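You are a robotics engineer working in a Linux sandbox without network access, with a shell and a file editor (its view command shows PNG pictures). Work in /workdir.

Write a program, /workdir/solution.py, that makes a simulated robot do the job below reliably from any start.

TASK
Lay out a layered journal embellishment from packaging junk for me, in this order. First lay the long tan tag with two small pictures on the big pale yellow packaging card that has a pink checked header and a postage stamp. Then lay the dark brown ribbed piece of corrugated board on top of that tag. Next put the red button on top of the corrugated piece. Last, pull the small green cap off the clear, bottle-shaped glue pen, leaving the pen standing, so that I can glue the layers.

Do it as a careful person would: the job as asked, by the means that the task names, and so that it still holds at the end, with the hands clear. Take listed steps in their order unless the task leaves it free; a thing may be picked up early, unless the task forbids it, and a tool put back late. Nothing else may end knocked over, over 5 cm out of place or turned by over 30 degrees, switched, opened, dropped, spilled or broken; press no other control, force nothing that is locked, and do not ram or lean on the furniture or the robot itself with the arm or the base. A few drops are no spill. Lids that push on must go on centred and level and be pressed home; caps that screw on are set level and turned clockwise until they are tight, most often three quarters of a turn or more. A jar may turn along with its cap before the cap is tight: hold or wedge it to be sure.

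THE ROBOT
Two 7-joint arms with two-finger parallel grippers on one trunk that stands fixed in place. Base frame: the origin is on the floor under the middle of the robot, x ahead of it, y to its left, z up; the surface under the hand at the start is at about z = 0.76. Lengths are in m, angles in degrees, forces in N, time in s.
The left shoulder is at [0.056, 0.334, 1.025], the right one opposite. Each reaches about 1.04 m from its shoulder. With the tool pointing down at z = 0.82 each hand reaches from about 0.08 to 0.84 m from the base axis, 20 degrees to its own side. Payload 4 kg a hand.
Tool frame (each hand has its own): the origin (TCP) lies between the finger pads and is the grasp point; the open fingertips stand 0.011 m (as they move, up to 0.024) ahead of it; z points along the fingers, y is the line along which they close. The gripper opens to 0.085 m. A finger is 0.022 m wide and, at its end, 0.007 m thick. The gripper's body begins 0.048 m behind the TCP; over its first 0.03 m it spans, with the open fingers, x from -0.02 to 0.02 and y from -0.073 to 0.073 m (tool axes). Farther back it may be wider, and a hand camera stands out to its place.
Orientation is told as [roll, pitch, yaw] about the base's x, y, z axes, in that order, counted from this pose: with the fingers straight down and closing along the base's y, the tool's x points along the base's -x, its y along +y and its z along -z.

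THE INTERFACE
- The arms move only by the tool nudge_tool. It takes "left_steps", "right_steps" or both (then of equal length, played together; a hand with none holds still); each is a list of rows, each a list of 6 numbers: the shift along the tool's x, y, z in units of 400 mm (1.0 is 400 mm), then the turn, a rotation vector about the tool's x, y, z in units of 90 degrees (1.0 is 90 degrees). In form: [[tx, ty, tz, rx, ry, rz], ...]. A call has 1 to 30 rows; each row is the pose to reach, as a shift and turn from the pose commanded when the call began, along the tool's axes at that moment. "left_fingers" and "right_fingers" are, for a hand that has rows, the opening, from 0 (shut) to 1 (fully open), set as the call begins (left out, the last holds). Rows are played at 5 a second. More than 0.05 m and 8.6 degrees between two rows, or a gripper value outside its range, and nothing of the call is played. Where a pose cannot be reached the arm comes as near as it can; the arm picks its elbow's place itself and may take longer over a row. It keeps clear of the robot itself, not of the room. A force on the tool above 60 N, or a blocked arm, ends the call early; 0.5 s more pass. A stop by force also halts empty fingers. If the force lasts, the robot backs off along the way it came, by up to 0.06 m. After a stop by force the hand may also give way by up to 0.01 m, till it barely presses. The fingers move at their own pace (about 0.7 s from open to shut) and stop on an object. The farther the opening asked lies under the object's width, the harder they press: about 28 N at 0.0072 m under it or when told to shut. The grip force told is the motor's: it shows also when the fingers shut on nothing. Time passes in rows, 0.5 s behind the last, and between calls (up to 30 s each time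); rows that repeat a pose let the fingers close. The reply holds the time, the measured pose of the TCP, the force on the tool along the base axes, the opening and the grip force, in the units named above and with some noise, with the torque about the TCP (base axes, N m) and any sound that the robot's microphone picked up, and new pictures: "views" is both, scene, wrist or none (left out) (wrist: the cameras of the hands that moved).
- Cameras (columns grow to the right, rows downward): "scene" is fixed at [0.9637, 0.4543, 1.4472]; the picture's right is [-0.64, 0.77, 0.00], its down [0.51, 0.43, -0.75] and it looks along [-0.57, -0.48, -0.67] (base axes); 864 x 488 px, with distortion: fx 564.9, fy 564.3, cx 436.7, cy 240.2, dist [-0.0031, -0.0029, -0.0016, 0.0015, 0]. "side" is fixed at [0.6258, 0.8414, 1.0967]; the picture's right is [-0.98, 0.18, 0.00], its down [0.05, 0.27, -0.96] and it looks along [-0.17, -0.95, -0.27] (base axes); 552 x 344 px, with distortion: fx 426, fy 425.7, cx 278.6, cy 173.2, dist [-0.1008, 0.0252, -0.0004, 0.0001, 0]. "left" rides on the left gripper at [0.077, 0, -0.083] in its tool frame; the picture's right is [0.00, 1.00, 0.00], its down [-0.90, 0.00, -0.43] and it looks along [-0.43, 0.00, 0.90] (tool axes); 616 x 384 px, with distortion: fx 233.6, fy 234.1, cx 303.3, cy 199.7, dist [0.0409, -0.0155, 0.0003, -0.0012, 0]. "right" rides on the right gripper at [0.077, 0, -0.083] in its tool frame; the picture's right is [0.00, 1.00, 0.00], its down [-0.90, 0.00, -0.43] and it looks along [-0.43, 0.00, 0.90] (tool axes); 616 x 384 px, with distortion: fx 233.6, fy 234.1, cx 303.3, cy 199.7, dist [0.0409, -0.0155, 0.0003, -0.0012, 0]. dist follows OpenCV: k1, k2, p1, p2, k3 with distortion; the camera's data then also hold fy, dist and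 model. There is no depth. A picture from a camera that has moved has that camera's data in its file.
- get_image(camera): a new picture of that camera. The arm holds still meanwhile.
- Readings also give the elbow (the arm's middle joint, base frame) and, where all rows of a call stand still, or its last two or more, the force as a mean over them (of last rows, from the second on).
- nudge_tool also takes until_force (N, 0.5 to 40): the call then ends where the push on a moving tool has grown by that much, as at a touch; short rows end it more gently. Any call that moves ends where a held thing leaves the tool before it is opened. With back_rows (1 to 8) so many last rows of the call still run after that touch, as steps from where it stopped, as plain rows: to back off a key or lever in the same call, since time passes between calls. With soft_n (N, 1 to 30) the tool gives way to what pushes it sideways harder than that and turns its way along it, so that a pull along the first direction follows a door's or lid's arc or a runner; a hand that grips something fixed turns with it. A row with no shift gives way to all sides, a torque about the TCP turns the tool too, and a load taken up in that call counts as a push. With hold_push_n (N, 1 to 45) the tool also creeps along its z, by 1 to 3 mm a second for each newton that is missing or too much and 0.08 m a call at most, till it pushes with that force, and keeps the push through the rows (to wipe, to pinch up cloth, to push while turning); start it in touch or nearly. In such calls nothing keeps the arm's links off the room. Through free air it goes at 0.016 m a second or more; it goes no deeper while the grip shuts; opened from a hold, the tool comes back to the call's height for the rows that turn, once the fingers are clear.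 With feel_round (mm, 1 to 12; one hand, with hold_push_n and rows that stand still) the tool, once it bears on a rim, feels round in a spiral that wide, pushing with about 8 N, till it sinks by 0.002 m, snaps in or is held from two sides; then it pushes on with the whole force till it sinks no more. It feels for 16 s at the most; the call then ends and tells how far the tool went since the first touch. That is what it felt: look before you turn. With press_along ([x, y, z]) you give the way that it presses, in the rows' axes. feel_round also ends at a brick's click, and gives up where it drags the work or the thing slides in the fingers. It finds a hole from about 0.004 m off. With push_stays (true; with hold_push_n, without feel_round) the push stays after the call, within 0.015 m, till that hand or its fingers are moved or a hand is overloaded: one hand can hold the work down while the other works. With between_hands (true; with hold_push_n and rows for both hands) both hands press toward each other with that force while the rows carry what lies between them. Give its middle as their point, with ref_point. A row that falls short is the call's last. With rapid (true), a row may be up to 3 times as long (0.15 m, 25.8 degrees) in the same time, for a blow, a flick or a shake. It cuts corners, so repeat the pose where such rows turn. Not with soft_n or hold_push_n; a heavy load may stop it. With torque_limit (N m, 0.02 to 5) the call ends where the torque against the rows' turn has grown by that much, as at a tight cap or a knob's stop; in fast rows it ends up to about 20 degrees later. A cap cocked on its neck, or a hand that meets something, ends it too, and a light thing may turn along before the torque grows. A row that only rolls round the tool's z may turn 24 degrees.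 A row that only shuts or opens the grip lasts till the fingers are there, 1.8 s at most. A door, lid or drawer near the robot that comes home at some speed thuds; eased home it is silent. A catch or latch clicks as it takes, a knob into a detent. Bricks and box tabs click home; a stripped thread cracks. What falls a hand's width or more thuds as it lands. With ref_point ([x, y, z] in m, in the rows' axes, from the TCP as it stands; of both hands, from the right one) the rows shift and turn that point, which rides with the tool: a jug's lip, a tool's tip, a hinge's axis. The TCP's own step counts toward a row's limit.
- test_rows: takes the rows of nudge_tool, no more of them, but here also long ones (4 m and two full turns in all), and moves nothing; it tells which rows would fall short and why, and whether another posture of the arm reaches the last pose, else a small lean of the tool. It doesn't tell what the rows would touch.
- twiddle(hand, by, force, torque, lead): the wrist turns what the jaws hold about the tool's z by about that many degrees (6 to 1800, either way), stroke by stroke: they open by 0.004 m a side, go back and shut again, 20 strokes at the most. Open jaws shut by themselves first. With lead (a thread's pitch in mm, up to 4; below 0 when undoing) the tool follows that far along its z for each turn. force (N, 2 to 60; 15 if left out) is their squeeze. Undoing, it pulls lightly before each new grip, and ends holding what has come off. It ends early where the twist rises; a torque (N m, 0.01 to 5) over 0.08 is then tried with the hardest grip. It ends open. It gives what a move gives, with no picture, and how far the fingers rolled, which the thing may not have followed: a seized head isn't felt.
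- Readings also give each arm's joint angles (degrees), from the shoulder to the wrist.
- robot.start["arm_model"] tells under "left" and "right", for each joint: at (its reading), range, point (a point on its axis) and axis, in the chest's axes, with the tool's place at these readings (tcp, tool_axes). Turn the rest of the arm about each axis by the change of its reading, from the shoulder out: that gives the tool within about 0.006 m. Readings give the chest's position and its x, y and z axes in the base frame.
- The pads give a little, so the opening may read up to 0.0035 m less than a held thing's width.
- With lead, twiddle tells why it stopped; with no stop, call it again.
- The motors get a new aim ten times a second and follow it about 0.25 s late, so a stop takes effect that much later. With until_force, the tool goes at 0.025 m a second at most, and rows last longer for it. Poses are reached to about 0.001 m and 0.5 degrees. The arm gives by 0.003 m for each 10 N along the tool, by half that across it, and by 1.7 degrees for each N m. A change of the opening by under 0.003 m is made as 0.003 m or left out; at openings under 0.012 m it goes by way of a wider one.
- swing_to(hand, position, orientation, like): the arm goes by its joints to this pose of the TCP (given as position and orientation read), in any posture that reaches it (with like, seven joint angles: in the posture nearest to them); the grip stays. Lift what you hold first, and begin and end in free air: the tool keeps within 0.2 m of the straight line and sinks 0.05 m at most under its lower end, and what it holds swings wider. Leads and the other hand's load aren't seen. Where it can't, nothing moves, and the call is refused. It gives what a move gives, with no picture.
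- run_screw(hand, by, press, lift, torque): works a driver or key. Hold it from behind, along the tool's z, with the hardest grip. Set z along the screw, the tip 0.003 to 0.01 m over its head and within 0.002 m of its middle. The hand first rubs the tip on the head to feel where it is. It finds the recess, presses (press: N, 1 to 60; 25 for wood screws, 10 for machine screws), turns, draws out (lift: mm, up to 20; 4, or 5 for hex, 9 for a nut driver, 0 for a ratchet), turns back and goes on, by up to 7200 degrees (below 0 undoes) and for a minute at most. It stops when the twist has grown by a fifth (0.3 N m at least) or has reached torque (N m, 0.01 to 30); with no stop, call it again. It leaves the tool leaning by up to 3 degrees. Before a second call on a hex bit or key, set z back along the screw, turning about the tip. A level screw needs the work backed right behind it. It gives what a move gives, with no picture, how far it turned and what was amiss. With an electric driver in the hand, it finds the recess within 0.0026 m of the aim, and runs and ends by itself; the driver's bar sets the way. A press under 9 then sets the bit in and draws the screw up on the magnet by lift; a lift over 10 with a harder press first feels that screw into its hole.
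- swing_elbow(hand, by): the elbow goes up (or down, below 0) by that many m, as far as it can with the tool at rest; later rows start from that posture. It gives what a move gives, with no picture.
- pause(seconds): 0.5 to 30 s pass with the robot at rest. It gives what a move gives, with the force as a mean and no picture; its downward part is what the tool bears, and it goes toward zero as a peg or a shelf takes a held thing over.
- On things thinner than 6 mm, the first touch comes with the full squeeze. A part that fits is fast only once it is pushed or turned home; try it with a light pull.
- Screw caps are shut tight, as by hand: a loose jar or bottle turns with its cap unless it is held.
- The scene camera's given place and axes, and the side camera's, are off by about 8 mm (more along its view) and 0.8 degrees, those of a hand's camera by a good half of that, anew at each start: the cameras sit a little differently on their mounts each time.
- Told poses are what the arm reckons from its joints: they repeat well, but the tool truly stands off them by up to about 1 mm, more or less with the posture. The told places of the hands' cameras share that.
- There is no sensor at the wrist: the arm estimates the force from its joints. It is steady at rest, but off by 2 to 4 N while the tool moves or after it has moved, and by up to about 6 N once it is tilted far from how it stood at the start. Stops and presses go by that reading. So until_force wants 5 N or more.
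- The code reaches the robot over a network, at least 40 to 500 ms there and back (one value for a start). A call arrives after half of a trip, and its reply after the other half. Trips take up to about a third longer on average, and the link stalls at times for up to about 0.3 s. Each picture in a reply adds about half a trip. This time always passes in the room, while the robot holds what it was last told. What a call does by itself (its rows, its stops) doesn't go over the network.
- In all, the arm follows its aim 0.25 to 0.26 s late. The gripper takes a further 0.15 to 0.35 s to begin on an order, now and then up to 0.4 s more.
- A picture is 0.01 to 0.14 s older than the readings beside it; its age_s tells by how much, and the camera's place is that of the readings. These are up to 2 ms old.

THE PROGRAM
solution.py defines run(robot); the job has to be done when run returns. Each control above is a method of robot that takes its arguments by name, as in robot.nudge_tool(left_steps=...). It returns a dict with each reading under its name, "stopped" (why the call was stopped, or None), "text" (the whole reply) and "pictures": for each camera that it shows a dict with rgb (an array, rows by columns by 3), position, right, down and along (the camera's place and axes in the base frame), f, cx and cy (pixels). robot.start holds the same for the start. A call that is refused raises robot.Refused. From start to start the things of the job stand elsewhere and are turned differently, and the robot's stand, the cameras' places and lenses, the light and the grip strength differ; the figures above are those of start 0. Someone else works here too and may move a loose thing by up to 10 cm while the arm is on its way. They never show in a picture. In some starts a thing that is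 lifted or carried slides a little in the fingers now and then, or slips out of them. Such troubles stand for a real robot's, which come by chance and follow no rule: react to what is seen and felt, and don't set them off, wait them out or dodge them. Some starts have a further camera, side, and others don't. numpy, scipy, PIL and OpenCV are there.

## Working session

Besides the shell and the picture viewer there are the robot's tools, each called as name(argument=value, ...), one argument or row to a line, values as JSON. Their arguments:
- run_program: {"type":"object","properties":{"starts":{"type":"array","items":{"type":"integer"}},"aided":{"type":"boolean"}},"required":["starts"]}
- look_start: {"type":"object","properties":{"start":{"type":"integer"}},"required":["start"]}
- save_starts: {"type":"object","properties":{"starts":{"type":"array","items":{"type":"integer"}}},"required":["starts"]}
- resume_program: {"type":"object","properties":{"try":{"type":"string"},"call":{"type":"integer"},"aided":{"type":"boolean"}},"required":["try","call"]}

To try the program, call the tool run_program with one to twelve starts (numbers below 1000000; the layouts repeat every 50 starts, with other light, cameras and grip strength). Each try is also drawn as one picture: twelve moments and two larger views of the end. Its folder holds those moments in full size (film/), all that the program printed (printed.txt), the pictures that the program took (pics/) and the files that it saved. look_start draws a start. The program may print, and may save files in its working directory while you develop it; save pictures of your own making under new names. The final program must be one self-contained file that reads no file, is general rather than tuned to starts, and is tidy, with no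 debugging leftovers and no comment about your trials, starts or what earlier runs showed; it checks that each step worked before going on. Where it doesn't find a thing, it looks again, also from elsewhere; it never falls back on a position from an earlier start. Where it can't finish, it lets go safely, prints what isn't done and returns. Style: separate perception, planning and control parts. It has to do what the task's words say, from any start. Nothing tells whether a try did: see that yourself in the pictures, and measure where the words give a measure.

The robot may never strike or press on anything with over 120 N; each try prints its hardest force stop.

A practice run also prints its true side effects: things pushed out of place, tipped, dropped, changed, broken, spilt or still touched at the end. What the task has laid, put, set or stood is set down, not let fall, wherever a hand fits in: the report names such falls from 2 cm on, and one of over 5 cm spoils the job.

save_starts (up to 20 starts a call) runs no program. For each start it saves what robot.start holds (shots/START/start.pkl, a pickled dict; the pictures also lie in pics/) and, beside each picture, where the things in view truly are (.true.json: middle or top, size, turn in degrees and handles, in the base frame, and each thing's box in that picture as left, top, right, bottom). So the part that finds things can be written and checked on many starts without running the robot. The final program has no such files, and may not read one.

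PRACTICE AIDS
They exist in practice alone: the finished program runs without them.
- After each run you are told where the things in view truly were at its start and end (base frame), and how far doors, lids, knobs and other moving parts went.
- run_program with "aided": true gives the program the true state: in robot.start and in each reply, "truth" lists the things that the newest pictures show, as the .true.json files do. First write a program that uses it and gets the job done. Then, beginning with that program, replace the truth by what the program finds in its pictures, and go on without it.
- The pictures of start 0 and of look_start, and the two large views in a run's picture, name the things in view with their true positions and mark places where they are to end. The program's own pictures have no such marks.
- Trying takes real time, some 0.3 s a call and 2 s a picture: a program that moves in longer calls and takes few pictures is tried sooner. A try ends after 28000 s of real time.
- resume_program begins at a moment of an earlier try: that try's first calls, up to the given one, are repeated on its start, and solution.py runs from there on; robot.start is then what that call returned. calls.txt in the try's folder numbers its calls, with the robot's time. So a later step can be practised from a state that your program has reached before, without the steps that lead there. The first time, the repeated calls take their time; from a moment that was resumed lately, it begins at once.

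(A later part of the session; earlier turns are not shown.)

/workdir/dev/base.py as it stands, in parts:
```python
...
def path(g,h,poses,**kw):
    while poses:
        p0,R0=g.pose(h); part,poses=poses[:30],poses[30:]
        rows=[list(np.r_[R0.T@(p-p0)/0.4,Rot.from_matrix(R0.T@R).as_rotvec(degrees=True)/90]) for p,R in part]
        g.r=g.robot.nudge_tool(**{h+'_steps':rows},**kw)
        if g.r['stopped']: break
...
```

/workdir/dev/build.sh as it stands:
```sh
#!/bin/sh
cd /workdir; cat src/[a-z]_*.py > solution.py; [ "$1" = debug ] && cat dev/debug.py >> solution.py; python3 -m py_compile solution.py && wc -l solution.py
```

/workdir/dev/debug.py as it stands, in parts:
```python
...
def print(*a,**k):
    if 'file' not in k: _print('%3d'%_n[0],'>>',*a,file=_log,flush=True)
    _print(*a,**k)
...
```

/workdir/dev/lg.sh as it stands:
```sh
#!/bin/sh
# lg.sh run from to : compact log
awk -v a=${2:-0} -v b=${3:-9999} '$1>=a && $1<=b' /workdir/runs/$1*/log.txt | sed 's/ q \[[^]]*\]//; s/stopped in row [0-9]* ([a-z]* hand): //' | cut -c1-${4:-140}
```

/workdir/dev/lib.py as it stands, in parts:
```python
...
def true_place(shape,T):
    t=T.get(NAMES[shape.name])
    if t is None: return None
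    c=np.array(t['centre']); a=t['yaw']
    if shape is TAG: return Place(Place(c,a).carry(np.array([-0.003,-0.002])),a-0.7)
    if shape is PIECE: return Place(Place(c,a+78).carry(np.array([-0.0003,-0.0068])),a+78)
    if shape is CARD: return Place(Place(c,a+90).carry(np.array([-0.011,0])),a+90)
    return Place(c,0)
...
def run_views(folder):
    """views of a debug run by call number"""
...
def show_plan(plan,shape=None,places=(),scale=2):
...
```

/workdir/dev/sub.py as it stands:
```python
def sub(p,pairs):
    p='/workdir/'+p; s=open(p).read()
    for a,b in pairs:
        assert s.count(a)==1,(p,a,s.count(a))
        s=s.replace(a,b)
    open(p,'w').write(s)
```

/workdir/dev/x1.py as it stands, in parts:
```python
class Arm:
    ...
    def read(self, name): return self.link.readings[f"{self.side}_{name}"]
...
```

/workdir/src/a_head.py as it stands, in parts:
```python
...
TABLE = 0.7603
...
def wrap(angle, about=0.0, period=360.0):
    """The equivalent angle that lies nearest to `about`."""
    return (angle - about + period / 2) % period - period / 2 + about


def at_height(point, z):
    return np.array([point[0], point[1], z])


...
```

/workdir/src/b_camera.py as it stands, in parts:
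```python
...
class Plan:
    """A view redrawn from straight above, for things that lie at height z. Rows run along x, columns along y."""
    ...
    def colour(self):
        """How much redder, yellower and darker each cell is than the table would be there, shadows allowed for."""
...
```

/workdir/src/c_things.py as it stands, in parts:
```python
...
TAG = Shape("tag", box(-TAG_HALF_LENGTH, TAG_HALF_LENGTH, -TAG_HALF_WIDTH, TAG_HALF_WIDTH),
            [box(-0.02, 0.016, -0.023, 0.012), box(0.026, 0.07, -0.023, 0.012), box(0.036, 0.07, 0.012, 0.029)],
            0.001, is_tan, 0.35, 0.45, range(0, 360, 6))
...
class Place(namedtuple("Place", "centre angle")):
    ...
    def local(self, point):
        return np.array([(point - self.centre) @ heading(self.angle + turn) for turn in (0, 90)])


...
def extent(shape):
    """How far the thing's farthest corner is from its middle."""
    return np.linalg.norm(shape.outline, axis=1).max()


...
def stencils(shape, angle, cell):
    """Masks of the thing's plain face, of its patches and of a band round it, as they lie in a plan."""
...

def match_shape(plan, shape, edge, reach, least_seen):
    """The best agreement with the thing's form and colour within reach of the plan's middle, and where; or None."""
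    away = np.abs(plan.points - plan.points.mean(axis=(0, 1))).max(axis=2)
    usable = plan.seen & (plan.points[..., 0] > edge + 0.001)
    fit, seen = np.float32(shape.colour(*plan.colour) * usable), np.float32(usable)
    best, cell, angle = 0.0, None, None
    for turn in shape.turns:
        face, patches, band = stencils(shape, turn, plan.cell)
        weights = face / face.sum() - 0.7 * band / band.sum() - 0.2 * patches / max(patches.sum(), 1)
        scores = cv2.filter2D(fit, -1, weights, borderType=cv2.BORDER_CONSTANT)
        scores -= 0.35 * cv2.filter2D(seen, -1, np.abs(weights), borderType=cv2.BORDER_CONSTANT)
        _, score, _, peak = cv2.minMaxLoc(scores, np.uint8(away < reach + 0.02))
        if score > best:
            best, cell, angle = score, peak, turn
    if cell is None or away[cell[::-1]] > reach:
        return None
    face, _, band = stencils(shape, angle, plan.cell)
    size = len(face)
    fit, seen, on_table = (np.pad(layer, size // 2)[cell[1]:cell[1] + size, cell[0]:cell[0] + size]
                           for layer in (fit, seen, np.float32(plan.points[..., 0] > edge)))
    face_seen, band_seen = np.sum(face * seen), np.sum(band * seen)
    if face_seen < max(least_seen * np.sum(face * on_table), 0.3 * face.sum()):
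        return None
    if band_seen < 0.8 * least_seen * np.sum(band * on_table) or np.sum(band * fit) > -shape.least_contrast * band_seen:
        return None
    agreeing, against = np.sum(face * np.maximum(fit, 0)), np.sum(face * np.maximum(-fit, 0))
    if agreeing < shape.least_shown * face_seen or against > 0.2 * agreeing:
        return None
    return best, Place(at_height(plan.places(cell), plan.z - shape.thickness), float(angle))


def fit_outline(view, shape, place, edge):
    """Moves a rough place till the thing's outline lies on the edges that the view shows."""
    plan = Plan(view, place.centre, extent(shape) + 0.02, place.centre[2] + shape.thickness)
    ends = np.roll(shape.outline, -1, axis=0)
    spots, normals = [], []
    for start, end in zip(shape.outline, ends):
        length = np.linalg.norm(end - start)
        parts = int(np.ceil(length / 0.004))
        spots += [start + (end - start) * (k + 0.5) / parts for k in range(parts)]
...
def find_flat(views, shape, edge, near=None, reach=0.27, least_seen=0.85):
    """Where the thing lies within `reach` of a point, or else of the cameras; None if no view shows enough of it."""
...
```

run_program(
  starts=[56,59,60,22],
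  aided=true,
)

```text
start 56: the program ran to its end; ended at 371 s after 178 calls; force stops 0; side effects: none; picture: runs/046_start56/film.png
truly, at the start (base frame, m): finished kraft tag middle [0.442, 0.048, 0.761], turned 60.0 degrees; cream hang card with a checked header middle [0.727, 0.195, 0.762], turned -85.0 degrees; piece of inked corrugated board middle [0.562, 0.267, 0.761], turned -71.0 degrees; red button middle [0.577, 0.133, 0.761], turned 33.0 degrees; glue pen middle [0.786, 0.082, 0.818], turned -116.0 degrees; strip of white gauze middle [0.645, -0.23, 0.761], its own corners [[0.623, -0.16, 0.761], [0.631, -0.305, 0.76], [0.667, -0.302, 0.76], [0.657, -0.156, 0.762]], 96% lying open; blue button middle [0.515, 0.32, 0.761], turned -90.0 degrees; rose-gold stapler middle [0.729, -0.011, 0.774], turned 13.0 degrees; staple magazine middle [0.727, 0.0, 0.774], turned to -0.0 degrees (shut 0.0, open 4.0); strip of peeled liner middle [0.75, -0.13, 0.76], turned -90.0 degrees; stapler arm middle [0.73, 0.022, 0.774], turned to -0.0 degrees (shut 0.0, open 7.0); cap of the glue pen middle [0.785, 0.081, 0.871], turned -116.0 degrees; brown kraft card middle [0.76, 0.011, 0.76], turned -56.0 degrees; short white slip of paper middle [0.6, -0.4, 0.76], its own corners [[0.591, -0.389, 0.76], [0.608, -0.411, 0.76], [0.612, -0.408, 0.76], [0.612, -0.408, 0.76]], 100% lying open; barcode flap of the game carton middle [0.689, 0.402, 0.772], turned to -0.0 degrees (shut -5.0, open 150.0); blue side tab of the game carton middle [0.716, 0.319, 0.772], turned to -0.0 degrees (shut -5.0, open 150.0)
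truly, at the end (base frame, m): finished kraft tag middle [0.697, 0.193, 0.763], turned 7.0 degrees; cream hang card with a checked header middle [0.727, 0.196, 0.762], turned -85.0 degrees; piece of inked corrugated board middle [0.693, 0.198, 0.764], turned -71.0 degrees; red button middle [0.691, 0.193, 0.767], turned 50.0 degrees; glue pen middle [0.786, 0.082, 0.818], turned -116.0 degrees; blue button middle [0.515, 0.32, 0.761], turned -90.0 degrees; short white slip of paper middle [0.6, -0.4, 0.76], its own corners [[0.591, -0.389, 0.76], [0.608, -0.411, 0.76], [0.612, -0.408, 0.76], [0.612, -0.408, 0.76]], 100% lying open; barcode flap of the game carton middle [0.689, 0.402, 0.771], turned to -0.2 degrees (shut -5.0, open 150.0); long white offcut middle [0.724, 0.486, 0.76], turned -89.0 degrees; blue side tab of the game carton middle [0.716, 0.319, 0.771], turned to -0.1 degrees (shut -5.0, open 150.0); blank manila tag middle [0.71, 0.6, 0.76], turned -84.0 degrees
truly, parts that move: staple magazine turns from 0 (shut) to 4 (open) degrees: -0 at the start, -0 to -0 on the way, -0 at the end; stapler arm turns from 0 (shut) to 7 (open) degrees: -0 at the start, -0 to -0 on the way, -0 at the end; barcode flap of the game carton turns from -5 (shut) to 150 (open) degrees: -0 at the start, -0.2 to -0 on the way, -0.2 at the end; blue side tab of the game carton turns from -5 (shut) to 150 (open) degrees: -0 at the start, -0.1 to -0 on the way, -0.1 at the end; punch lever turns from 0 (shut) to 22 (open) degrees: -0 at the start, -0 to -0 on the way, -0 at the end
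[(-0.05, 0, 0)]
Trouble: the left hand fell short: stopped in row 4 (left hand): the held thing left the tool; the commanded pose is now the measured one.
Trouble: the left hand fell short: stopped in row 2 (left hand): the held thing left the tool; the commanded pose is now the measured one.

start 59: the program ran to its end; ended at 293 s after 136 calls; force stops 0; side effects: none; picture: runs/046_start59/film.png
truly, at the start (base frame, m): finished kraft tag middle [0.434, -0.27, 0.761], turned -91.0 degrees; cream hang card with a checked header middle [0.727, 0.095, 0.762], turned -85.0 degrees; piece of inked corrugated board middle [0.575, -0.133, 0.761], turned 37.0 degrees; red button middle [0.531, 0.032, 0.761], turned -70.0 degrees; glue pen middle [0.786, -0.018, 0.818], turned -116.0 degrees; strip of white gauze middle [0.645, -0.33, 0.761], its own corners [[0.623, -0.26, 0.761], [0.631, -0.405, 0.76], [0.667, -0.403, 0.76], [0.657, -0.256, 0.762]], 96% lying open; blue button middle [0.515, 0.22, 0.761], turned -90.0 degrees; short white slip of paper middle [0.6, -0.5, 0.76], its own corners [[0.591, -0.489, 0.76], [0.607, -0.511, 0.76], [0.612, -0.508, 0.76], [0.612, -0.508, 0.76]], 100% lying open; strip of peeled liner middle [0.75, -0.23, 0.76], turned -90.0 degrees; rose-gold stapler middle [0.729, -0.111, 0.774], turned 13.0 degrees; cap of the glue pen middle [0.785, -0.019, 0.871], turned -116.0 degrees; staple magazine middle [0.727, -0.1, 0.774], turned to -0.0 degrees (shut 0.0, open 4.0); stapler arm middle [0.73, -0.078, 0.774], turned to -0.0 degrees (shut 0.0, open 7.0); punch lever middle [0.805, -0.42, 0.81], turned to -0.0 degrees (shut 0.0, open 22.0); blue side tab of the game carton middle [0.717, 0.219, 0.772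], turned to -0.0 degrees (shut -5.0, open 150.0); plain white card middle [0.753, 0.107, 0.76], turned -97.0 degrees
truly, at the end (base frame, m): finished kraft tag middle [0.688, 0.105, 0.763], turned 15.0 degrees; cream hang card with a checked header middle [0.727, 0.095, 0.762], turned -85.0 degrees; piece of inked corrugated board middle [0.681, 0.1, 0.763], turned 116.0 degrees; red button middle [0.681, 0.106, 0.767], turned -24.0 degrees; glue pen middle [0.786, -0.018, 0.818], turned -116.0 degrees; short white slip of paper middle [0.6, -0.5, 0.76], its own corners [[0.591, -0.489, 0.76], [0.607, -0.511, 0.76], [0.612, -0.508, 0.76], [0.612, -0.508, 0.76]], 100% lying open; blue button middle [0.515, 0.22, 0.761], turned -90.0 degrees; strip of white gauze middle [0.645, -0.33, 0.761], its own corners [[0.623, -0.26, 0.761], [0.631, -0.405, 0.76], [0.667, -0.403, 0.76], [0.657, -0.256, 0.762]], 96% lying open; barcode flap of the game carton middle [0.689, 0.302, 0.771], turned to -0.3 degrees (shut -5.0, open 150.0); blank manila tag middle [0.71, 0.5, 0.76], turned -84.0 degrees; long white offcut middle [0.724, 0.386, 0.76], turned -89.0 degrees; punch lever middle [0.805, -0.42, 0.81], turned to -0.0 degrees (shut 0.0, open 22.0); blue side tab of the game carton middle [0.716, 0.219, 0.771], turned to -0.1 degrees (shut -5.0, open 150.0)
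truly, parts that move: staple magazine turns from 0 (shut) to 4 (open) degrees: -0 at the start, -0 to -0 on the way, -0 at the end; stapler arm turns from 0 (shut) to 7 (open) degrees: -0 at the start, -0 to -0 on the way, -0 at the end; punch lever turns from 0 (shut) to 22 (open) degrees: -0 at the start, -0 to -0 on the way, -0 at the end; blue side tab of the game carton turns from -5 (shut) to 150 (open) degrees: -0 at the start, -0.1 to -0 on the way, -0.1 at the end; barcode flap of the game carton turns from -5 (shut) to 150 (open) degrees: -0 at the start, -0.3 to -0 on the way, -0.3 at the end
[(-0.09, 0.01, 8)]

start 60: the program ran to its end; ended at 358 s after 153 calls; force stops 0; side effects: none; picture: runs/046_start60/film.png
truly, at the start (base frame, m): finished kraft tag middle [0.451, -0.205, 0.761], turned 147.0 degrees; cream hang card with a checked header middle [0.727, 0.195, 0.762], turned -85.0 degrees; piece of inked corrugated board middle [0.551, -0.016, 0.761], turned 22.0 degrees; red button middle [0.45, 0.197, 0.761], turned 172.0 degrees; glue pen middle [0.786, 0.082, 0.818], turned -116.0 degrees; blue button middle [0.515, 0.32, 0.761], turned -90.0 degrees; strip of white gauze middle [0.645, -0.23, 0.761], its own corners [[0.623, -0.16, 0.761], [0.631, -0.305, 0.76], [0.667, -0.303, 0.76], [0.657, -0.156, 0.762]], 96% lying open; cap of the glue pen middle [0.785, 0.081, 0.871], turned -116.0 degrees; blue side tab of the game carton middle [0.717, 0.319, 0.772], turned to -0.0 degrees (shut -5.0, open 150.0); plain white card middle [0.753, 0.207, 0.76], turned -97.0 degrees; stapler arm middle [0.73, 0.022, 0.774], turned to -0.0 degrees (shut 0.0, open 7.0); staple magazine middle [0.727, 0.0, 0.774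], turned to -0.0 degrees (shut 0.0, open 4.0); short white slip of paper middle [0.6, -0.4, 0.76], its own corners [[0.591, -0.389, 0.76], [0.607, -0.411, 0.76], [0.612, -0.408, 0.76], [0.612, -0.408, 0.76]], 100% lying open; strip of peeled liner middle [0.75, -0.13, 0.76], turned -90.0 degrees; barcode flap of the game carton middle [0.689, 0.402, 0.772], turned to -0.0 degrees (shut -5.0, open 150.0); rose-gold stapler middle [0.729, -0.011, 0.774], turned 13.0 degrees
truly, at the end (base frame, m): finished kraft tag middle [0.687, 0.18, 0.762], turned 176.0 degrees; cream hang card with a checked header middle [0.727, 0.195, 0.762], turned -85.0 degrees; piece of inked corrugated board middle [0.689, 0.174, 0.763], turned 99.0 degrees; red button middle [0.69, 0.178, 0.767], turned -170.0 degrees; glue pen middle [0.786, 0.082, 0.818], turned -116.0 degrees; blue button middle [0.515, 0.32, 0.761], turned -90.0 degrees; short white slip of paper middle [0.6, -0.4, 0.76], its own corners [[0.591, -0.389, 0.76], [0.607, -0.411, 0.76], [0.612, -0.408, 0.76], [0.612, -0.408, 0.76]], 100% lying open; barcode flap of the game carton middle [0.689, 0.402, 0.771], turned to -0.3 degrees (shut -5.0, open 150.0); strip of white gauze middle [0.645, -0.23, 0.761], its own corners [[0.623, -0.16, 0.761], [0.631, -0.305, 0.76], [0.667, -0.303, 0.76], [0.657, -0.156, 0.762]], 96% lying open; long white offcut middle [0.724, 0.486, 0.76], turned -89.0 degrees; blue side tab of the game carton middle [0.717, 0.319, 0.771], turned to -0.1 degrees (shut -5.0, open 150.0); blank manila tag middle [0.71, 0.6, 0.76], turned -84.0 degrees
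truly, parts that move: blue side tab of the game carton turns from -5 (shut) to 150 (open) degrees: -0 at the start, -0.1 to -0 on the way, -0.1 at the end; stapler arm turns from 0 (shut) to 7 (open) degrees: -0 at the start, -0 to -0 on the way, -0 at the end; staple magazine turns from 0 (shut) to 4 (open) degrees: -0 at the start, -0 to -0 on the way, -0 at the end; barcode flap of the game carton turns from -5 (shut) to 150 (open) degrees: -0 at the start, -0.3 to -0 on the way, -0.3 at the end; punch lever turns from 0 (shut) to 22 (open) degrees: -0 at the start, -0 to -0 on the way, -0 at the end
[(-0.13, -0.012, -8)]
Trouble: the corrugated piece is no longer where it was.

start 22: the program crashed; ended at 353 s after 136 calls; force stops 0; side effects: none; picture: runs/046_start22/film.png
truly, at the start (base frame, m): finished kraft tag middle [0.508, -0.226, 0.761], turned 180.0 degrees; cream hang card with a checked header middle [0.777, 0.145, 0.762], turned -85.0 degrees; piece of inked corrugated board middle [0.52, 0.032, 0.761], turned 142.0 degrees; red button middle [0.581, 0.126, 0.761], turned 23.0 degrees; glue pen middle [0.836, 0.032, 0.818], turned -116.0 degrees; blue button middle [0.565, 0.27, 0.761], turned -90.0 degrees; strip of white gauze middle [0.695, -0.28, 0.761], its own corners [[0.673, -0.21, 0.761], [0.681, -0.355, 0.76], [0.717, -0.353, 0.76], [0.707, -0.207, 0.762]], 96% lying open; short white slip of paper middle [0.65, -0.45, 0.76], its own corners [[0.641, -0.439, 0.76], [0.657, -0.461, 0.76], [0.662, -0.458, 0.76], [0.662, -0.458, 0.76]], 100% lying open; strip of peeled liner middle [0.8, -0.18, 0.76], turned -90.0 degrees; rose-gold stapler middle [0.779, -0.061, 0.774], turned 13.0 degrees
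truly, at the end (base frame, m): finished kraft tag middle [0.689, 0.159, 0.762], turned -173.0 degrees; cream hang card with a checked header middle [0.777, 0.145, 0.762], turned -85.0 degrees; piece of inked corrugated board middle [0.52, 0.032, 0.761], turned 142.0 degrees; red button middle [0.581, 0.126, 0.761], turned 23.0 degrees; glue pen middle [0.836, 0.032, 0.818], turned -116.0 degrees; blue button middle [0.565, 0.27, 0.761], turned -90.0 degrees; short white slip of paper middle [0.65, -0.45, 0.76], its own corners [[0.641, -0.439, 0.76], [0.657, -0.461, 0.76], [0.662, -0.458, 0.76], [0.662, -0.458, 0.76]], 100% lying open; barcode flap of the game carton middle [0.739, 0.352, 0.772], turned to -0.2 degrees (shut -5.0, open 150.0); long white offcut middle [0.774, 0.436, 0.76], turned -89.0 degrees; blank manila tag middle [0.76, 0.55, 0.76], turned -84.0 degrees
truly, parts that move: barcode flap of the game carton turns from -5 (shut) to 150 (open) degrees: -0 at the start, -0.2 to -0 on the way, -0.2 at the end; punch lever turns from 0 (shut) to 22 (open) degrees: -0 at the start, -0 to -0 on the way, -0 at the end; staple magazine turns from 0 (shut) to 4 (open) degrees: -0 at the start, -0 to -0 on the way, -0 at the end; stapler arm turns from 0 (shut) to 7 (open) degrees: -0 at the start, -0 to -0 on the way, -0 at the end; blue side tab of the game carton turns from -5 (shut) to 150 (open) degrees: -0 at the start, -0.1 to -0 on the way, -0.1 at the end
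[(-0.07, 0.02, 0)]
Trouble: the tag is no longer where it was.
Trouble: the tag is no longer where it was.
Trouble: the tag is no longer where it was.
Trouble: the tag is no longer where it was.
Trouble: the tag is no longer where it was.
Trouble: the tag is no longer where it was.
Trouble: the tag is no longer where it was.
Traceback (most recent call last):
  File "solution.py", line 1643, in run
    job=Job(robot); job.attempt(job.survey); job.attempt(job.lay_tag); job.attempt(job.stack,PIECE,TAG); job.attempt(job.stack,BUTTON,PIECE); job.attempt(job.finish)
                                             ~~~~~~~~~~~^^^^^^^^^^^^^
  File "solution.py", line 1527, in attempt
    return step(*arguments)
  File "solution.py", line 1280, in lay_tag
    self.push_tag(inward_stroke(tag, card))
    ~~~~~~~~~~~~~^^^^^^^^^^^^^^^^^^^^^^^^^^
  File "solution.py", line 1195, in push_tag
    tag = self.hover(arm, TAG, lambda place: stroke_poses(stroke, place)[0], stroke.opening)
  File "solution.py", line 1188, in hover
    raise Trouble(f"the {shape.name} is no longer where it was")
<run_path>.Trouble: the tag is no longer where it was
```

```bash
cd /workdir; grep -n "inward" runs/046_*/log.txt | cut -c1-200 | head -12; n=$(grep -m1 "inward" runs/046_start22/log.txt | awk '{print $1}'); dev/lg.sh 046_start22 $n $((n+18)) 150
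```

```text
runs/046_start22/log.txt:31: 32 >> inward None tag[0.508, -0.226, 0.761, 180.0] car[0.777, 0.145, 0.762, -85.0]
runs/046_start22/log.txt:93: 77 >> inward [[0.696, 0.159, 6.867], [0.738, 0.164, 6.867]] tag[0.689, 0.159, 0.762, -173.0] car[0.777, 0.145, 0.762, -85.0]
runs/046_start22/log.txt:94: 77 >> inward [[0.696, 0.159, 6.867], [0.738, 0.164, 6.867]] tag[0.689, 0.159, 0.762, -173.0] car[0.777, 0.145, 0.762, -85.0]
runs/046_start22/log.txt:105: 86 >> inward [[0.696, 0.159, 6.9], [0.738, 0.164, 6.9]] tag[0.689, 0.159, 0.762, -173.0] car[0.777, 0.145, 0.762, -85.0]
runs/046_start22/log.txt:106: 86 >> inward [[0.696, 0.159, 6.9], [0.738, 0.164, 6.9]] tag[0.689, 0.159, 0.762, -173.0] car[0.777, 0.145, 0.762, -85.0]
runs/046_start22/log.txt:107: 86 >> inward [[0.696, 0.159, 6.9], [0.738, 0.164, 6.9]] tag[0.689, 0.159, 0.762, -173.0] car[0.777, 0.145, 0.762, -85.0]
runs/046_start22/log.txt:118: 95 >> inward [[0.696, 0.159, 6.878], [0.732, 0.163, 6.878]] tag[0.689, 0.159, 0.762, -173.0] car[0.777, 0.145, 0.762, -85.0]
runs/046_start22/log.txt:119: 95 >> inward [[0.696, 0.159, 6.878], [0.732, 0.163, 6.878]] tag[0.689, 0.159, 0.762, -173.0] car[0.777, 0.145, 0.762, -85.0]
runs/046_start22/log.txt:120: 95 >> inward [[0.696, 0.159, 6.878], [0.732, 0.163, 6.878]] tag[0.689, 0.159, 0.762, -173.0] car[0.777, 0.145, 0.762, -85.0]
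runs/046_start22/log.txt:131:104 >> inward [[0.696, 0.159, 6.895], [0.732, 0.163, 6.895]] tag[0.689, 0.159, 0.762, -173.0] car[0.777, 0.145, 0.762, -85.0]
runs/046_start22/log.txt:132:104 >> inward [[0.696, 0.159, 6.895], [0.732, 0.163, 6.895]] tag[0.689, 0.159, 0.762, -173.0] car[0.777, 0.145, 0.762, -85.0]
runs/046_start22/log.txt:133:104 >> inward [[0.696, 0.159, 6.895], [0.732, 0.163, 6.895]] tag[0.689, 0.159, 0.762, -173.0] car[0.777, 0.145, 0.762, -85.0]
 32    find tag 0.03 [0.513, -0.225, 0.76] 180 err [-2.7, 0.4] -0.5
 32 >> inward None tag[0.508, -0.226, 0.761, 180.0] car[0.777, 0.145, 0.762, -85.0]
 33 t110 move<travel<look_over r [0.4704, -0.2351, 0.9176] [0, 0, -166] Fz 0.8 w 0.0851 0.0 
 34    find tag 0.03 [0.513, -0.225, 0.76] 180 err [-2.8, 0.4] -0.5
 34    plan ('right', 0.066, [[0.513, -0.225, 449.993], [0.54, -0.167, 400.493]])
 35 t114 move<travel<hover r [0.5128, -0.2726, 0.8076] [0, 0, -90] Fz 0.6 w 0.0851 0.1 
 36    find tag 0.05 [0.513, -0.225, 0.76] 180 err [-2.8, 1.0] -0.6
 37 t117 set_fingers<hover<push_tag r [0.5126, -0.2727, 0.808] [0, 0, -90] Fz 0.6 w 0.0665 0.0 
 38 t119 touch_down<push_tag<bring_tag_to_edge r [0.5125, -0.2737, 0.7849] [0, 0, -90] Fz 2.1 w 0.0665 0.0 
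 39 t121 touch_down<push_tag<bring_tag_to_edge r [0.5132, -0.2738, 0.7776] [0, 0, -90] Fz 3.5 w 0.0665 0.1 the force on the tool changed by as much as
 40 t124 push_tag<bring_tag_to_edge<lay_tag r [0.5067, -0.1942, 0.7776] [0, 0, -140] Fz 4.6 w 0.0665 0.6 
 40       ~ finished kraft [0.541, -0.169, 0.761] 131.0 0 [0.76, 0.763]
 41 t126 move<push_tag<bring_tag_to_edge r [0.5071, -0.1941, 0.8067] [0, 0, -140] Fz 1.9 w 0.0665 0.3 
 42 t128 move<travel<look_over r [0.4995, -0.1808, 0.9167] [0, 0, -161] Fz 0.1 w 0.0851 0.0 
 43    find tag 0.03 [0.543, -0.169, 0.76] 132 err [0.7, 0.6] 0.1
 43    plan ('right', 0.066, [[0.543, -0.169, 221.641], [0.426, -0.273, 221.641]])
 44 t131 move<travel<hover r [0.5786, -0.1375, 0.8082] [0, 0, -139] Fz 0.5 w 0.0851 0.0 
 45    find tag 0.05 [0.543, -0.169, 0.76] 132 err [0.7, 0.2] 0.1
 46 t134 set_fingers<hover<push_tag r [0.5782, -0.1375, 0.8081] [0, 0, -138] Fz 0.6 w 0.0665 0.0 
 47 t136 touch_down<push_tag<bring_tag_to_edge r [0.5789, -0.1366, 0.7853] [0, 0, -138] Fz 0.4 w 0.0665 0.1 
 48 t138 touch_down<push_tag<bring_tag_to_edge r [0.5792, -0.1365, 0.7777] [0, 0, -139] Fz 2.4 w 0.0665 0.3 the force on the tool changed by as much a
 49 t143 push_tag<bring_tag_to_edge<lay_tag r [0.489, -0.2174, 0.7777] [0, 0, -138] Fz 3.9 w 0.0665 0.2 
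 49       ~ finished kraft [0.456, -0.245, 0.761] 131.0 0 [0.76, 0.763]
 50 t145 push_tag<bring_tag_to_edge<lay_tag r [0.4593, -0.2432, 0.7776] [0, 0, -139] Fz 6.3 w 0.0668 1.4 
 50       ~ finished kraft [0.426, -0.271, 0.761] 131.0 0 [0.76, 0.763]
```

```bash
cd /workdir; dev/lg.sh 046_start22 76 88 150; cat > /tmp/v.py <<'P'
exec(open('/workdir/dev/lib.py').read())
V=run_views('/workdir/runs/046_start22'); print(sorted(V))
n=[k for k in V if 78<=k<=80][0]; v=V[n]; print(n,v.hand)
c=np.array([0.696,0.159,TABLE])
pl=Plan(v,c,0.14,TABLE+0.002,0.001)
ims=show_plan(pl,TAG,[true_place(TAG,v.T)],1)
im=cv2.imread(v.file)
ims=ims if isinstance(ims,list) else [ims]
h=max(i.shape[0] for i in ims+[im])
cv2.imwrite('/tmp/o.png',np.hstack([np.pad(i,((0,h-i.shape[0]),(0,0),(0,0))) for i in [im]+ims]))
P
python3 /tmp/v.py
```

```text
 76    find tag 0.03 [0.696, 0.159, 0.762] 187 err [-4.9, 2.5] -0.6
 77    find card 0.05 [0.768, 0.147, 0.76] 7 err [1.1, 1.3] 1.6
 77 >> inward [[0.696, 0.159, 6.867], [0.738, 0.164, 6.867]] tag[0.689, 0.159, 0.762, -173.0] car[0.777, 0.145, 0.762, -85.0]
 77 >> inward [[0.696, 0.159, 6.867], [0.738, 0.164, 6.867]] tag[0.689, 0.159, 0.762, -173.0] car[0.777, 0.145, 0.762, -85.0]
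 78 t210 move<travel<hover l [0.6091, 0.1489, 0.8119] [0, 0, -173] Fz 2.1 w 0.0851 0.0 
 79    find tag 0.05 none
 79 >> Trouble: the tag is no longer where it was.
 80 t214 withdraw<attempt<run l [0.6086, 0.1492, 0.8774] [0, 0, -173] Fz 2.2 w 0.0851 0.0 
 81 t216 park<withdraw<attempt l [0.5006, 0.1491, 0.9702] [0, 0, -173] Fz 2.6 w 0.0851 0.1 
 82 t222 swing<park<withdraw l [0.4003, 0.4405, 0.9997] [0, 0, 120] Fz 0.9 w 0.0851 0.0 
 83 t225 move<travel<look_over l [0.723, 0.1582, 0.9154] [0, 1, 165] Fz 1.2 w 0.0851 0.1 
 84    find card 0.03 [0.768, 0.146, 0.76] 6 err [0.6, 0.5] 1.3
 85 t228 move<travel<look_over l [0.654, 0.1693, 0.9176] [0, 0, 165] Fz 2.7 w 0.0851 0.0 
 86    find tag 0.03 [0.696, 0.159, 0.762] 187 err [-5.0, 2.5] -0.6
 86 >> inward [[0.696, 0.159, 6.9], [0.738, 0.164, 6.9]] tag[0.689, 0.159, 0.762, -173.0] car[0.777, 0.145, 0.762, -85.0]
 86 >> inward [[0.696, 0.159, 6.9], [0.738, 0.164, 6.9]] tag[0.689, 0.159, 0.762, -173.0] car[0.777, 0.145, 0.762, -85.0]
 86 >> inward [[0.696, 0.159, 6.9], [0.738, 0.164, 6.9]] tag[0.689, 0.159, 0.762, -173.0] car[0.777, 0.145, 0.762, -85.0]
 87 t232 move<travel<hover l [0.6092, 0.1493, 0.8119] [0, 0, -174] Fz 0.1 w 0.0851 0.0 
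 88    find tag 0.05 none
 88 >> Trouble: the tag is no longer where it was.
[4, 6, 8, 10, 14, 16, 18, 20, 22, 24, 26, 28, 32, 34, 36, 43, 45, 53, 64, 66, 76, 77, 79, 84, 86, 88, 93, 95, 97, 102, 104, 106, 111, 113, 115, 120, 122, 124, 129, 131, 133]
79 Pose(position=array([0.6091, 0.1489, 0.8119]), angles=array([ -0.1,  -0.2, 186.9]))
```

View /tmp/o.png

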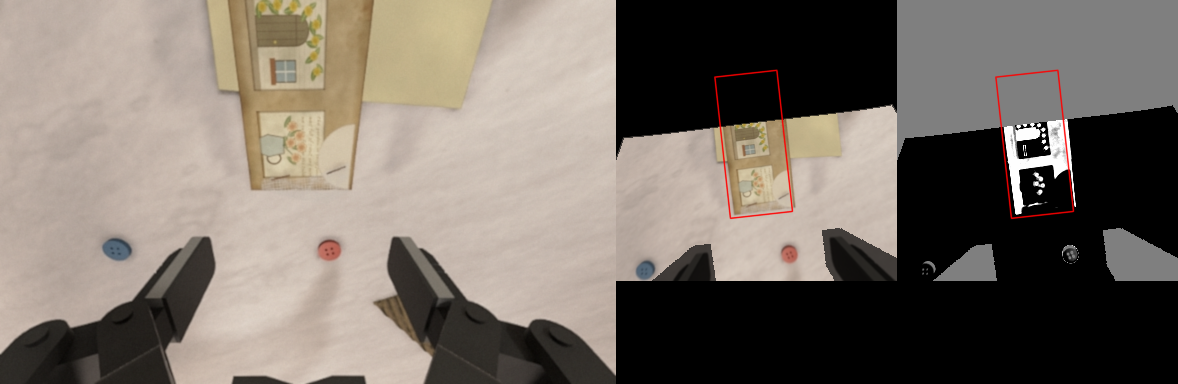

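```bash
cd /workdir; grep -h "plan (" runs/0[2-4]*/log.txt | awk '{print $4}' | sort | uniq -c; grep -A4 "plan ('[a-z]*', 0.044" runs/0[2-4]*/log.txt | grep -E "plan|find" | cut -c1-150 | head -20
cat > /tmp/v.py <<'P'
exec(open('/workdir/dev/lib.py').read())
V=run_views('/workdir/runs/046_start22'); v=V[79]
t=true_place(TAG,v.T); cell=float(np.interp(extent(TAG), [0.01, 0.05, 0.11], [0.0013, 0.002, 0.004]))
pl=Plan(v,t.centre,0.05+extent(TAG)+0.01,TABLE+0.002,cell)
face,patches,band=stencils(TAG,t.angle,cell); s=len(face); c=np.int32(np.round((t.centre[:2]-pl.origin)/cell))
seen=np.pad(np.float32(pl.seen),s//2)[c[0]:c[0]+s,c[1]:c[1]+s]; fit=np.pad(np.float32(TAG.colour(*pl.colour)*pl.seen),s//2)[c[0]:c[0]+s,c[1]:c[1]+s]
print((face*seen).sum()/face.sum(),((face+patches)*seen).sum()/(face+patches).sum(),(band*seen).sum()/band.sum(),(band*fit).sum()/(band*seen).sum(),(face*np.maximum(fit,0)).sum()/(face*seen).sum(),(face*np.maximum(-fit,0)).sum()/(face*np.maximum(fit,0)).sum())
for ls in (0.4,0.3,0.2,0.1): print(ls,find_flat([v],TAG,0.4,t.centre,0.05,ls))
P
python3 /tmp/v.py
```

```text
     19 0.026,
      2 0.04,
     33 0.044,
    214 0.066,
runs/023_start3/log.txt: 43    plan ('right', 0.044, [[0.401, -0.292, 467.56], [0.4, -0.286, 467.56]])
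runs/023_start3/log.txt- 45    find tag 0.04 [0.401, -0.293, 0.76] 288 err [-0.7, 2.9] -1.0
runs/023_start3/log.txt: 52    plan ('right', 0.044, [[0.396, -0.285, 286.653], [0.397, -0.291, 286.653]])
runs/023_start3/log.txt- 54    find tag 0.04 [0.396, -0.284, 0.76] 287 err [-2.7, 3.0] -0.9
runs/023_start3/log.txt: 61    plan ('right', 0.044, [[0.397, -0.291, 286.578], [0.402, -0.308, 286.578]])
runs/023_start3/log.txt- 63    find tag 0.04 [0.397, -0.29, 0.76] 286 err [-2.4, 3.1] -1.1
runs/023_start3/log.txt: 70    plan ('right', 0.044, [[0.402, -0.309, 286.311], [0.415, -0.355, 286.311]])
runs/023_start3/log.txt- 72    find tag 0.04 [0.402, -0.308, 0.76] 286 err [-2.4, 2.7] -0.2
runs/023_start3/log.txt: 79    plan ('right', 0.044, [[0.415, -0.357, 286.272], [0.425, -0.391, 286.272]])
runs/023_start3/log.txt- 81    find tag 0.04 [0.415, -0.356, 0.76] 286 err [-1.9, 2.7] -0.2
runs/023_start3/log.txt: 97    plan ('right', 0.044, [[0.451, -0.377, 488.319], [0.399, -0.311, 488.319]])
runs/023_start3/log.txt- 99    find tag 0.04 [0.452, -0.377, 0.76] 308 err [0.7, 0.9] -0.2
runs/023_start3/log.txt:115    plan ('right', 0.044, [[0.405, -0.304, 492.479], [0.376, -0.273, 492.479]])
runs/023_start3/log.txt-117    find tag 0.04 [0.405, -0.304, 0.76] 312 err [1.5, 1.0] -1.1
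runs/023_start7/log.txt: 35    plan ('right', 0.044, [[0.532, -0.202, 236.554], [0.519, -0.222, 236.554]])
runs/023_start7/log.txt- 37    find tag 0.04 [0.533, -0.201, 0.76] 56 err [1.7, 0.4] -0.0
runs/023_start9/log.txt: 52    plan ('right', 0.044, [[0.435, -0.372, 488.765], [0.378, -0.302, 488.765]])
runs/023_start9/log.txt- 54    find tag 0.04 [0.435, -0.372, 0.76] 309 err [0.1, 2.2] -0.7
runs/026_start8/log.txt: 43    plan ('right', 0.044, [[0.593, -0.16, 253.751], [0.571, -0.235, 253.751]])
runs/026_start8/log.txt- 45    find tag 0.04 [0.594, -0.159, 0.76] 254 err [-1.8, 1.7] -0.8
0.37029704 0.66701573 0.60181 -0.8562655 0.7840782 0.15662092
0.4 None
0.3 Place(centre=array([0.696 , 0.1589, 0.762 ]), angle=np.float64(186.79476625948743))
0.2 Place(centre=array([0.696 , 0.1589, 0.762 ]), angle=np.float64(186.79476625948743))
0.1 Place(centre=array([0.696 , 0.1589, 0.762 ]), angle=np.float64(186.79476625948743))
```

```bash
cd /workdir; nproc; cat > /tmp/r.py <<'P'
import sys,os
os.environ['OMP_NUM_THREADS']='1'
exec(open('/workdir/dev/lib.py').read())
cv2.setNumThreads(1)
import inspect,re
src=open('/workdir/src/c_things.py').read()
old=src[src.index('def match_shape'):src.index('def fit_outline')]
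new=old.replace('face, _, band = stencils(shape, angle, plan.cell)','face, patches, band = stencils(shape, angle, plan.cell)').replace('''    if face_seen < max(least_seen * np.sum(face * on_table), 0.3 * face.sum()):''','''    whole = face + patches
    if np.sum(whole * seen) < max(least_seen * np.sum(whole * on_table), 0.3 * whole.sum()):''')
assert new!=old
exec(old); m_old=match_shape; exec(new); m_new=match_shape
def work(folder):
    global match_shape
    out=[]; V=run_views(folder); L=open(folder+'/log.txt').read()
    edge=float(re.search(r'edge (\S+)',L)[1])
    for m in re.finditer(r'^ *(\d+) +find tag (0\.0[345]|0\.14) (.*)$',L,re.M):
        n=int(m[1]); v=V.get(n)
        if v is None or m[2]=='0.04': continue
        t=true_place(TAG,v.T); reach=float(m[2]); ls=0.4 if reach==0.05 else 0.75
        r=[]
        for match_shape in (m_old,m_new):
            r.append(find_flat([v],TAG,edge,at_height(t.centre,TABLE+(0.002 if t.centre[2]>0.7618 else 0)),reach,ls))
        out.append((folder.split('/')[-1],n,reach,*[None if p is None else np.round(np.r_[t.local(p.centre)*1000,wrap(p.angle-t.angle,0,180)],1).tolist() for p in r]))
    return out
from multiprocessing import Pool
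with Pool(4) as P: R=sum(P.map(work,sorted(glob.glob('/workdir/runs/04[56]_*')+glob.glob('/workdir/runs/03[378]_*'))),[])
print(len(R),'none old',sum(r[3] is None for r in R),'none new',sum(r[4] is None for r in R))
for r in R:
    if r[3]!=r[4]: print(r)
P
timeout 560 python3 /tmp/r.py
```

```text
2
593 none old 12 none new 2
('038_start22', 36, 0.05, None, [-2.0, 1.2, 1.2])
('038_start22', 45, 0.03, None, [-1.6, 1.7, 0.7])
('038_start22', 45, 0.14, None, [-1.6, 1.7, 0.7])
('046_start22', 79, 0.05, None, [-4.1, 2.9, 0.5])
('046_start22', 88, 0.05, None, [-4.1, 2.9, 0.5])
('046_start22', 97, 0.05, None, [-4.3, 2.9, 0.5])
('046_start22', 106, 0.05, None, [-4.2, 2.8, 0.5])
('046_start22', 115, 0.05, None, [-4.1, 2.8, 0.5])
('046_start22', 124, 0.05, None, [-4.2, 2.8, 0.5])
('046_start22', 133, 0.05, None, [-4.0, 2.9, 0.5])
```

```bash
cd /workdir; python3 - <<'P'
import sys; sys.path.insert(0,'dev')
from sub import sub
sub('src/c_things.py',[('''    face, _, band = stencils(shape, angle, plan.cell)
    size = len(face)
''','''    face, patches, band = stencils(shape, angle, plan.cell)
    whole, size = face + patches, len(face)
'''),
('''    if face_seen < max(least_seen * np.sum(face * on_table), 0.3 * face.sum()):''','''    if np.sum(whole * seen) < max(least_seen * np.sum(whole * on_table), 0.3 * whole.sum()):''')])
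P
for d in runs/03[378]_* runs/04[25]_*; do grep -E "find .* none|find cap None" $d/log.txt | awk -v d=${d#runs/} '{printf "%s ", (NR==1? d": ":"") $1":"$3$4$5} END{if(NR)print ""}' | sed 's/none//g; s/corrugatedpiece/piece/g; s/redbutton/button/g'; done
```

```text
033_start15: 177:cap0.03 
033_start22: 164:card0.03 
033_start23: 149:button0.03 
033_start24: 82:piece0.05 87:piece0.03 
033_start27: 158:button0.03 
033_start29: 38:tag0.05 47:tag0.03 123:piece0.03 
037_start50: 36:tag0.05 45:tag0.03 168:cap0.03 
037_start52: 82:piece0.05 87:piece0.03 
037_start53: 100:piece0.05 105:piece0.03 197:cap0.03 
037_start58: 92:piece0.05 97:piece0.03 
037_start69: 137:button0.03 
037_start72: 36:tag0.05 45:tag0.03 
037_start77: 107:piece0.03 
038_start22: 36:tag0.05 45:tag0.03 45:tag0.14 47:tag0.03 
038_start53: 91:tag0.03 91:tag0.14 93:tag0.03 93:tag0.14 95:tag0.03 95:tag0.14 230:cap0.03 
038_start7: 80:piece0.03 160:cap0.03 160:cap0.14 162:cap0.03 162:cap0.14 164:cap0.03 164:cap0.14 174:cap0.03 174:cap0.14 178:cap0.03 178:cap0.14 
042_start19: 123:button0.03 
042_start61: 94:piece0.03 
045_start53: 116:button0.03 
045_start59: 77:piece0.05 82:piece0.03 
045_start66: 112:piece0.03 
```

```bash
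cd /workdir; dev/lg.sh 038_start53 80 112 150 | grep -vE "withdraw|travel"; echo; dev/lg.sh 033_start22 162 170 150 | grep -v travel
```

```text
 81    find card 0.12 [0.713, 0.145, 0.76] 6 err [-4.5, 0.6] 0.9
 82 t193 move<carry_tag<lay_tag r [0.4392, 0.0212, 0.8296] [-70, 0, 84] Fz 0.8 w 0.0 28.1 the held thing left the tool; the commanded pose is now th
 82       ~ finished kraft [0.516, -0.037, 0.761] -14.0 0 [0.76, 0.763]
 82 >> Trouble: the right hand fell short: the held thing left the tool; the commanded pose is now the measured one.
 89    find card 0.03 [0.72, 0.146, 0.76] 5 err [2.9, 0.8] -0.1
 91    find tag 0.03 none
 91    find tag 0.14 none
 93    find tag 0.03 none
 93    find tag 0.14 none
 95    find tag 0.03 none
 95    find tag 0.14 none
103    find tag 0.27 [0.511, -0.037, 0.76] 346 err [-3.1, 0.3] -0.4
104 t242 park<free_arm<look_over l [0.4736, 0.0946, 0.9701] [0, 0, -120] Fz -0.3 w 0.0853 0.1 
105 t250 swing<park<free_arm l [0.3997, 0.4398, 0.9998] [0, 0, 120] Fz 0.5 w 0.0853 0.0 
107    find tag 0.03 [0.512, -0.038, 0.76] 346 err [-1.5, 0.2] -0.5
109    find tag 0.03 [0.513, -0.038, 0.76] 346 err [-1.2, 0.3] -0.6
109    plan ('right', 0.066, [[0.513, -0.038, 615.926], [0.487, -0.078, 579.926]])
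111    find tag 0.05 [0.512, -0.037, 0.76] 346 err [-1.5, 0.9] -0.2
112 t262 set_fingers<hover<push_tag r [0.5244, 0.0092, 0.8073] [0, 0, -104] Fz 1.4 w 0.0664 0.1 

162    find cap 0.03 [0.644, 0.035, 0.76] 0 err [1.2, 0.9] 0.0
162 >> Done: setting the cap down.
164    find card 0.03 none
164    find card 0.14 [0.765, 0.18, 0.76] 3 err [-0.7, -1.2] 0.6
165    find tag 0.05 [0.761, 0.168, 0.762] 192 err [-4.4, 2.7] -0.1
166    find corrugated piece 0.05 [0.762, 0.169, 0.763] 192 err [-3.8, 0.7] 0.5
167    find red button 0.05 [0.765, 0.137, 0.766] -0 err [1.2, 0.8] 0.0
169    find red button 0.03 [0.765, 0.137, 0.762] -0 err [0.7, 0.8] 0.0
```

```bash
cd /workdir; dev/build.sh debug
```

```text
1622 solution.py
```

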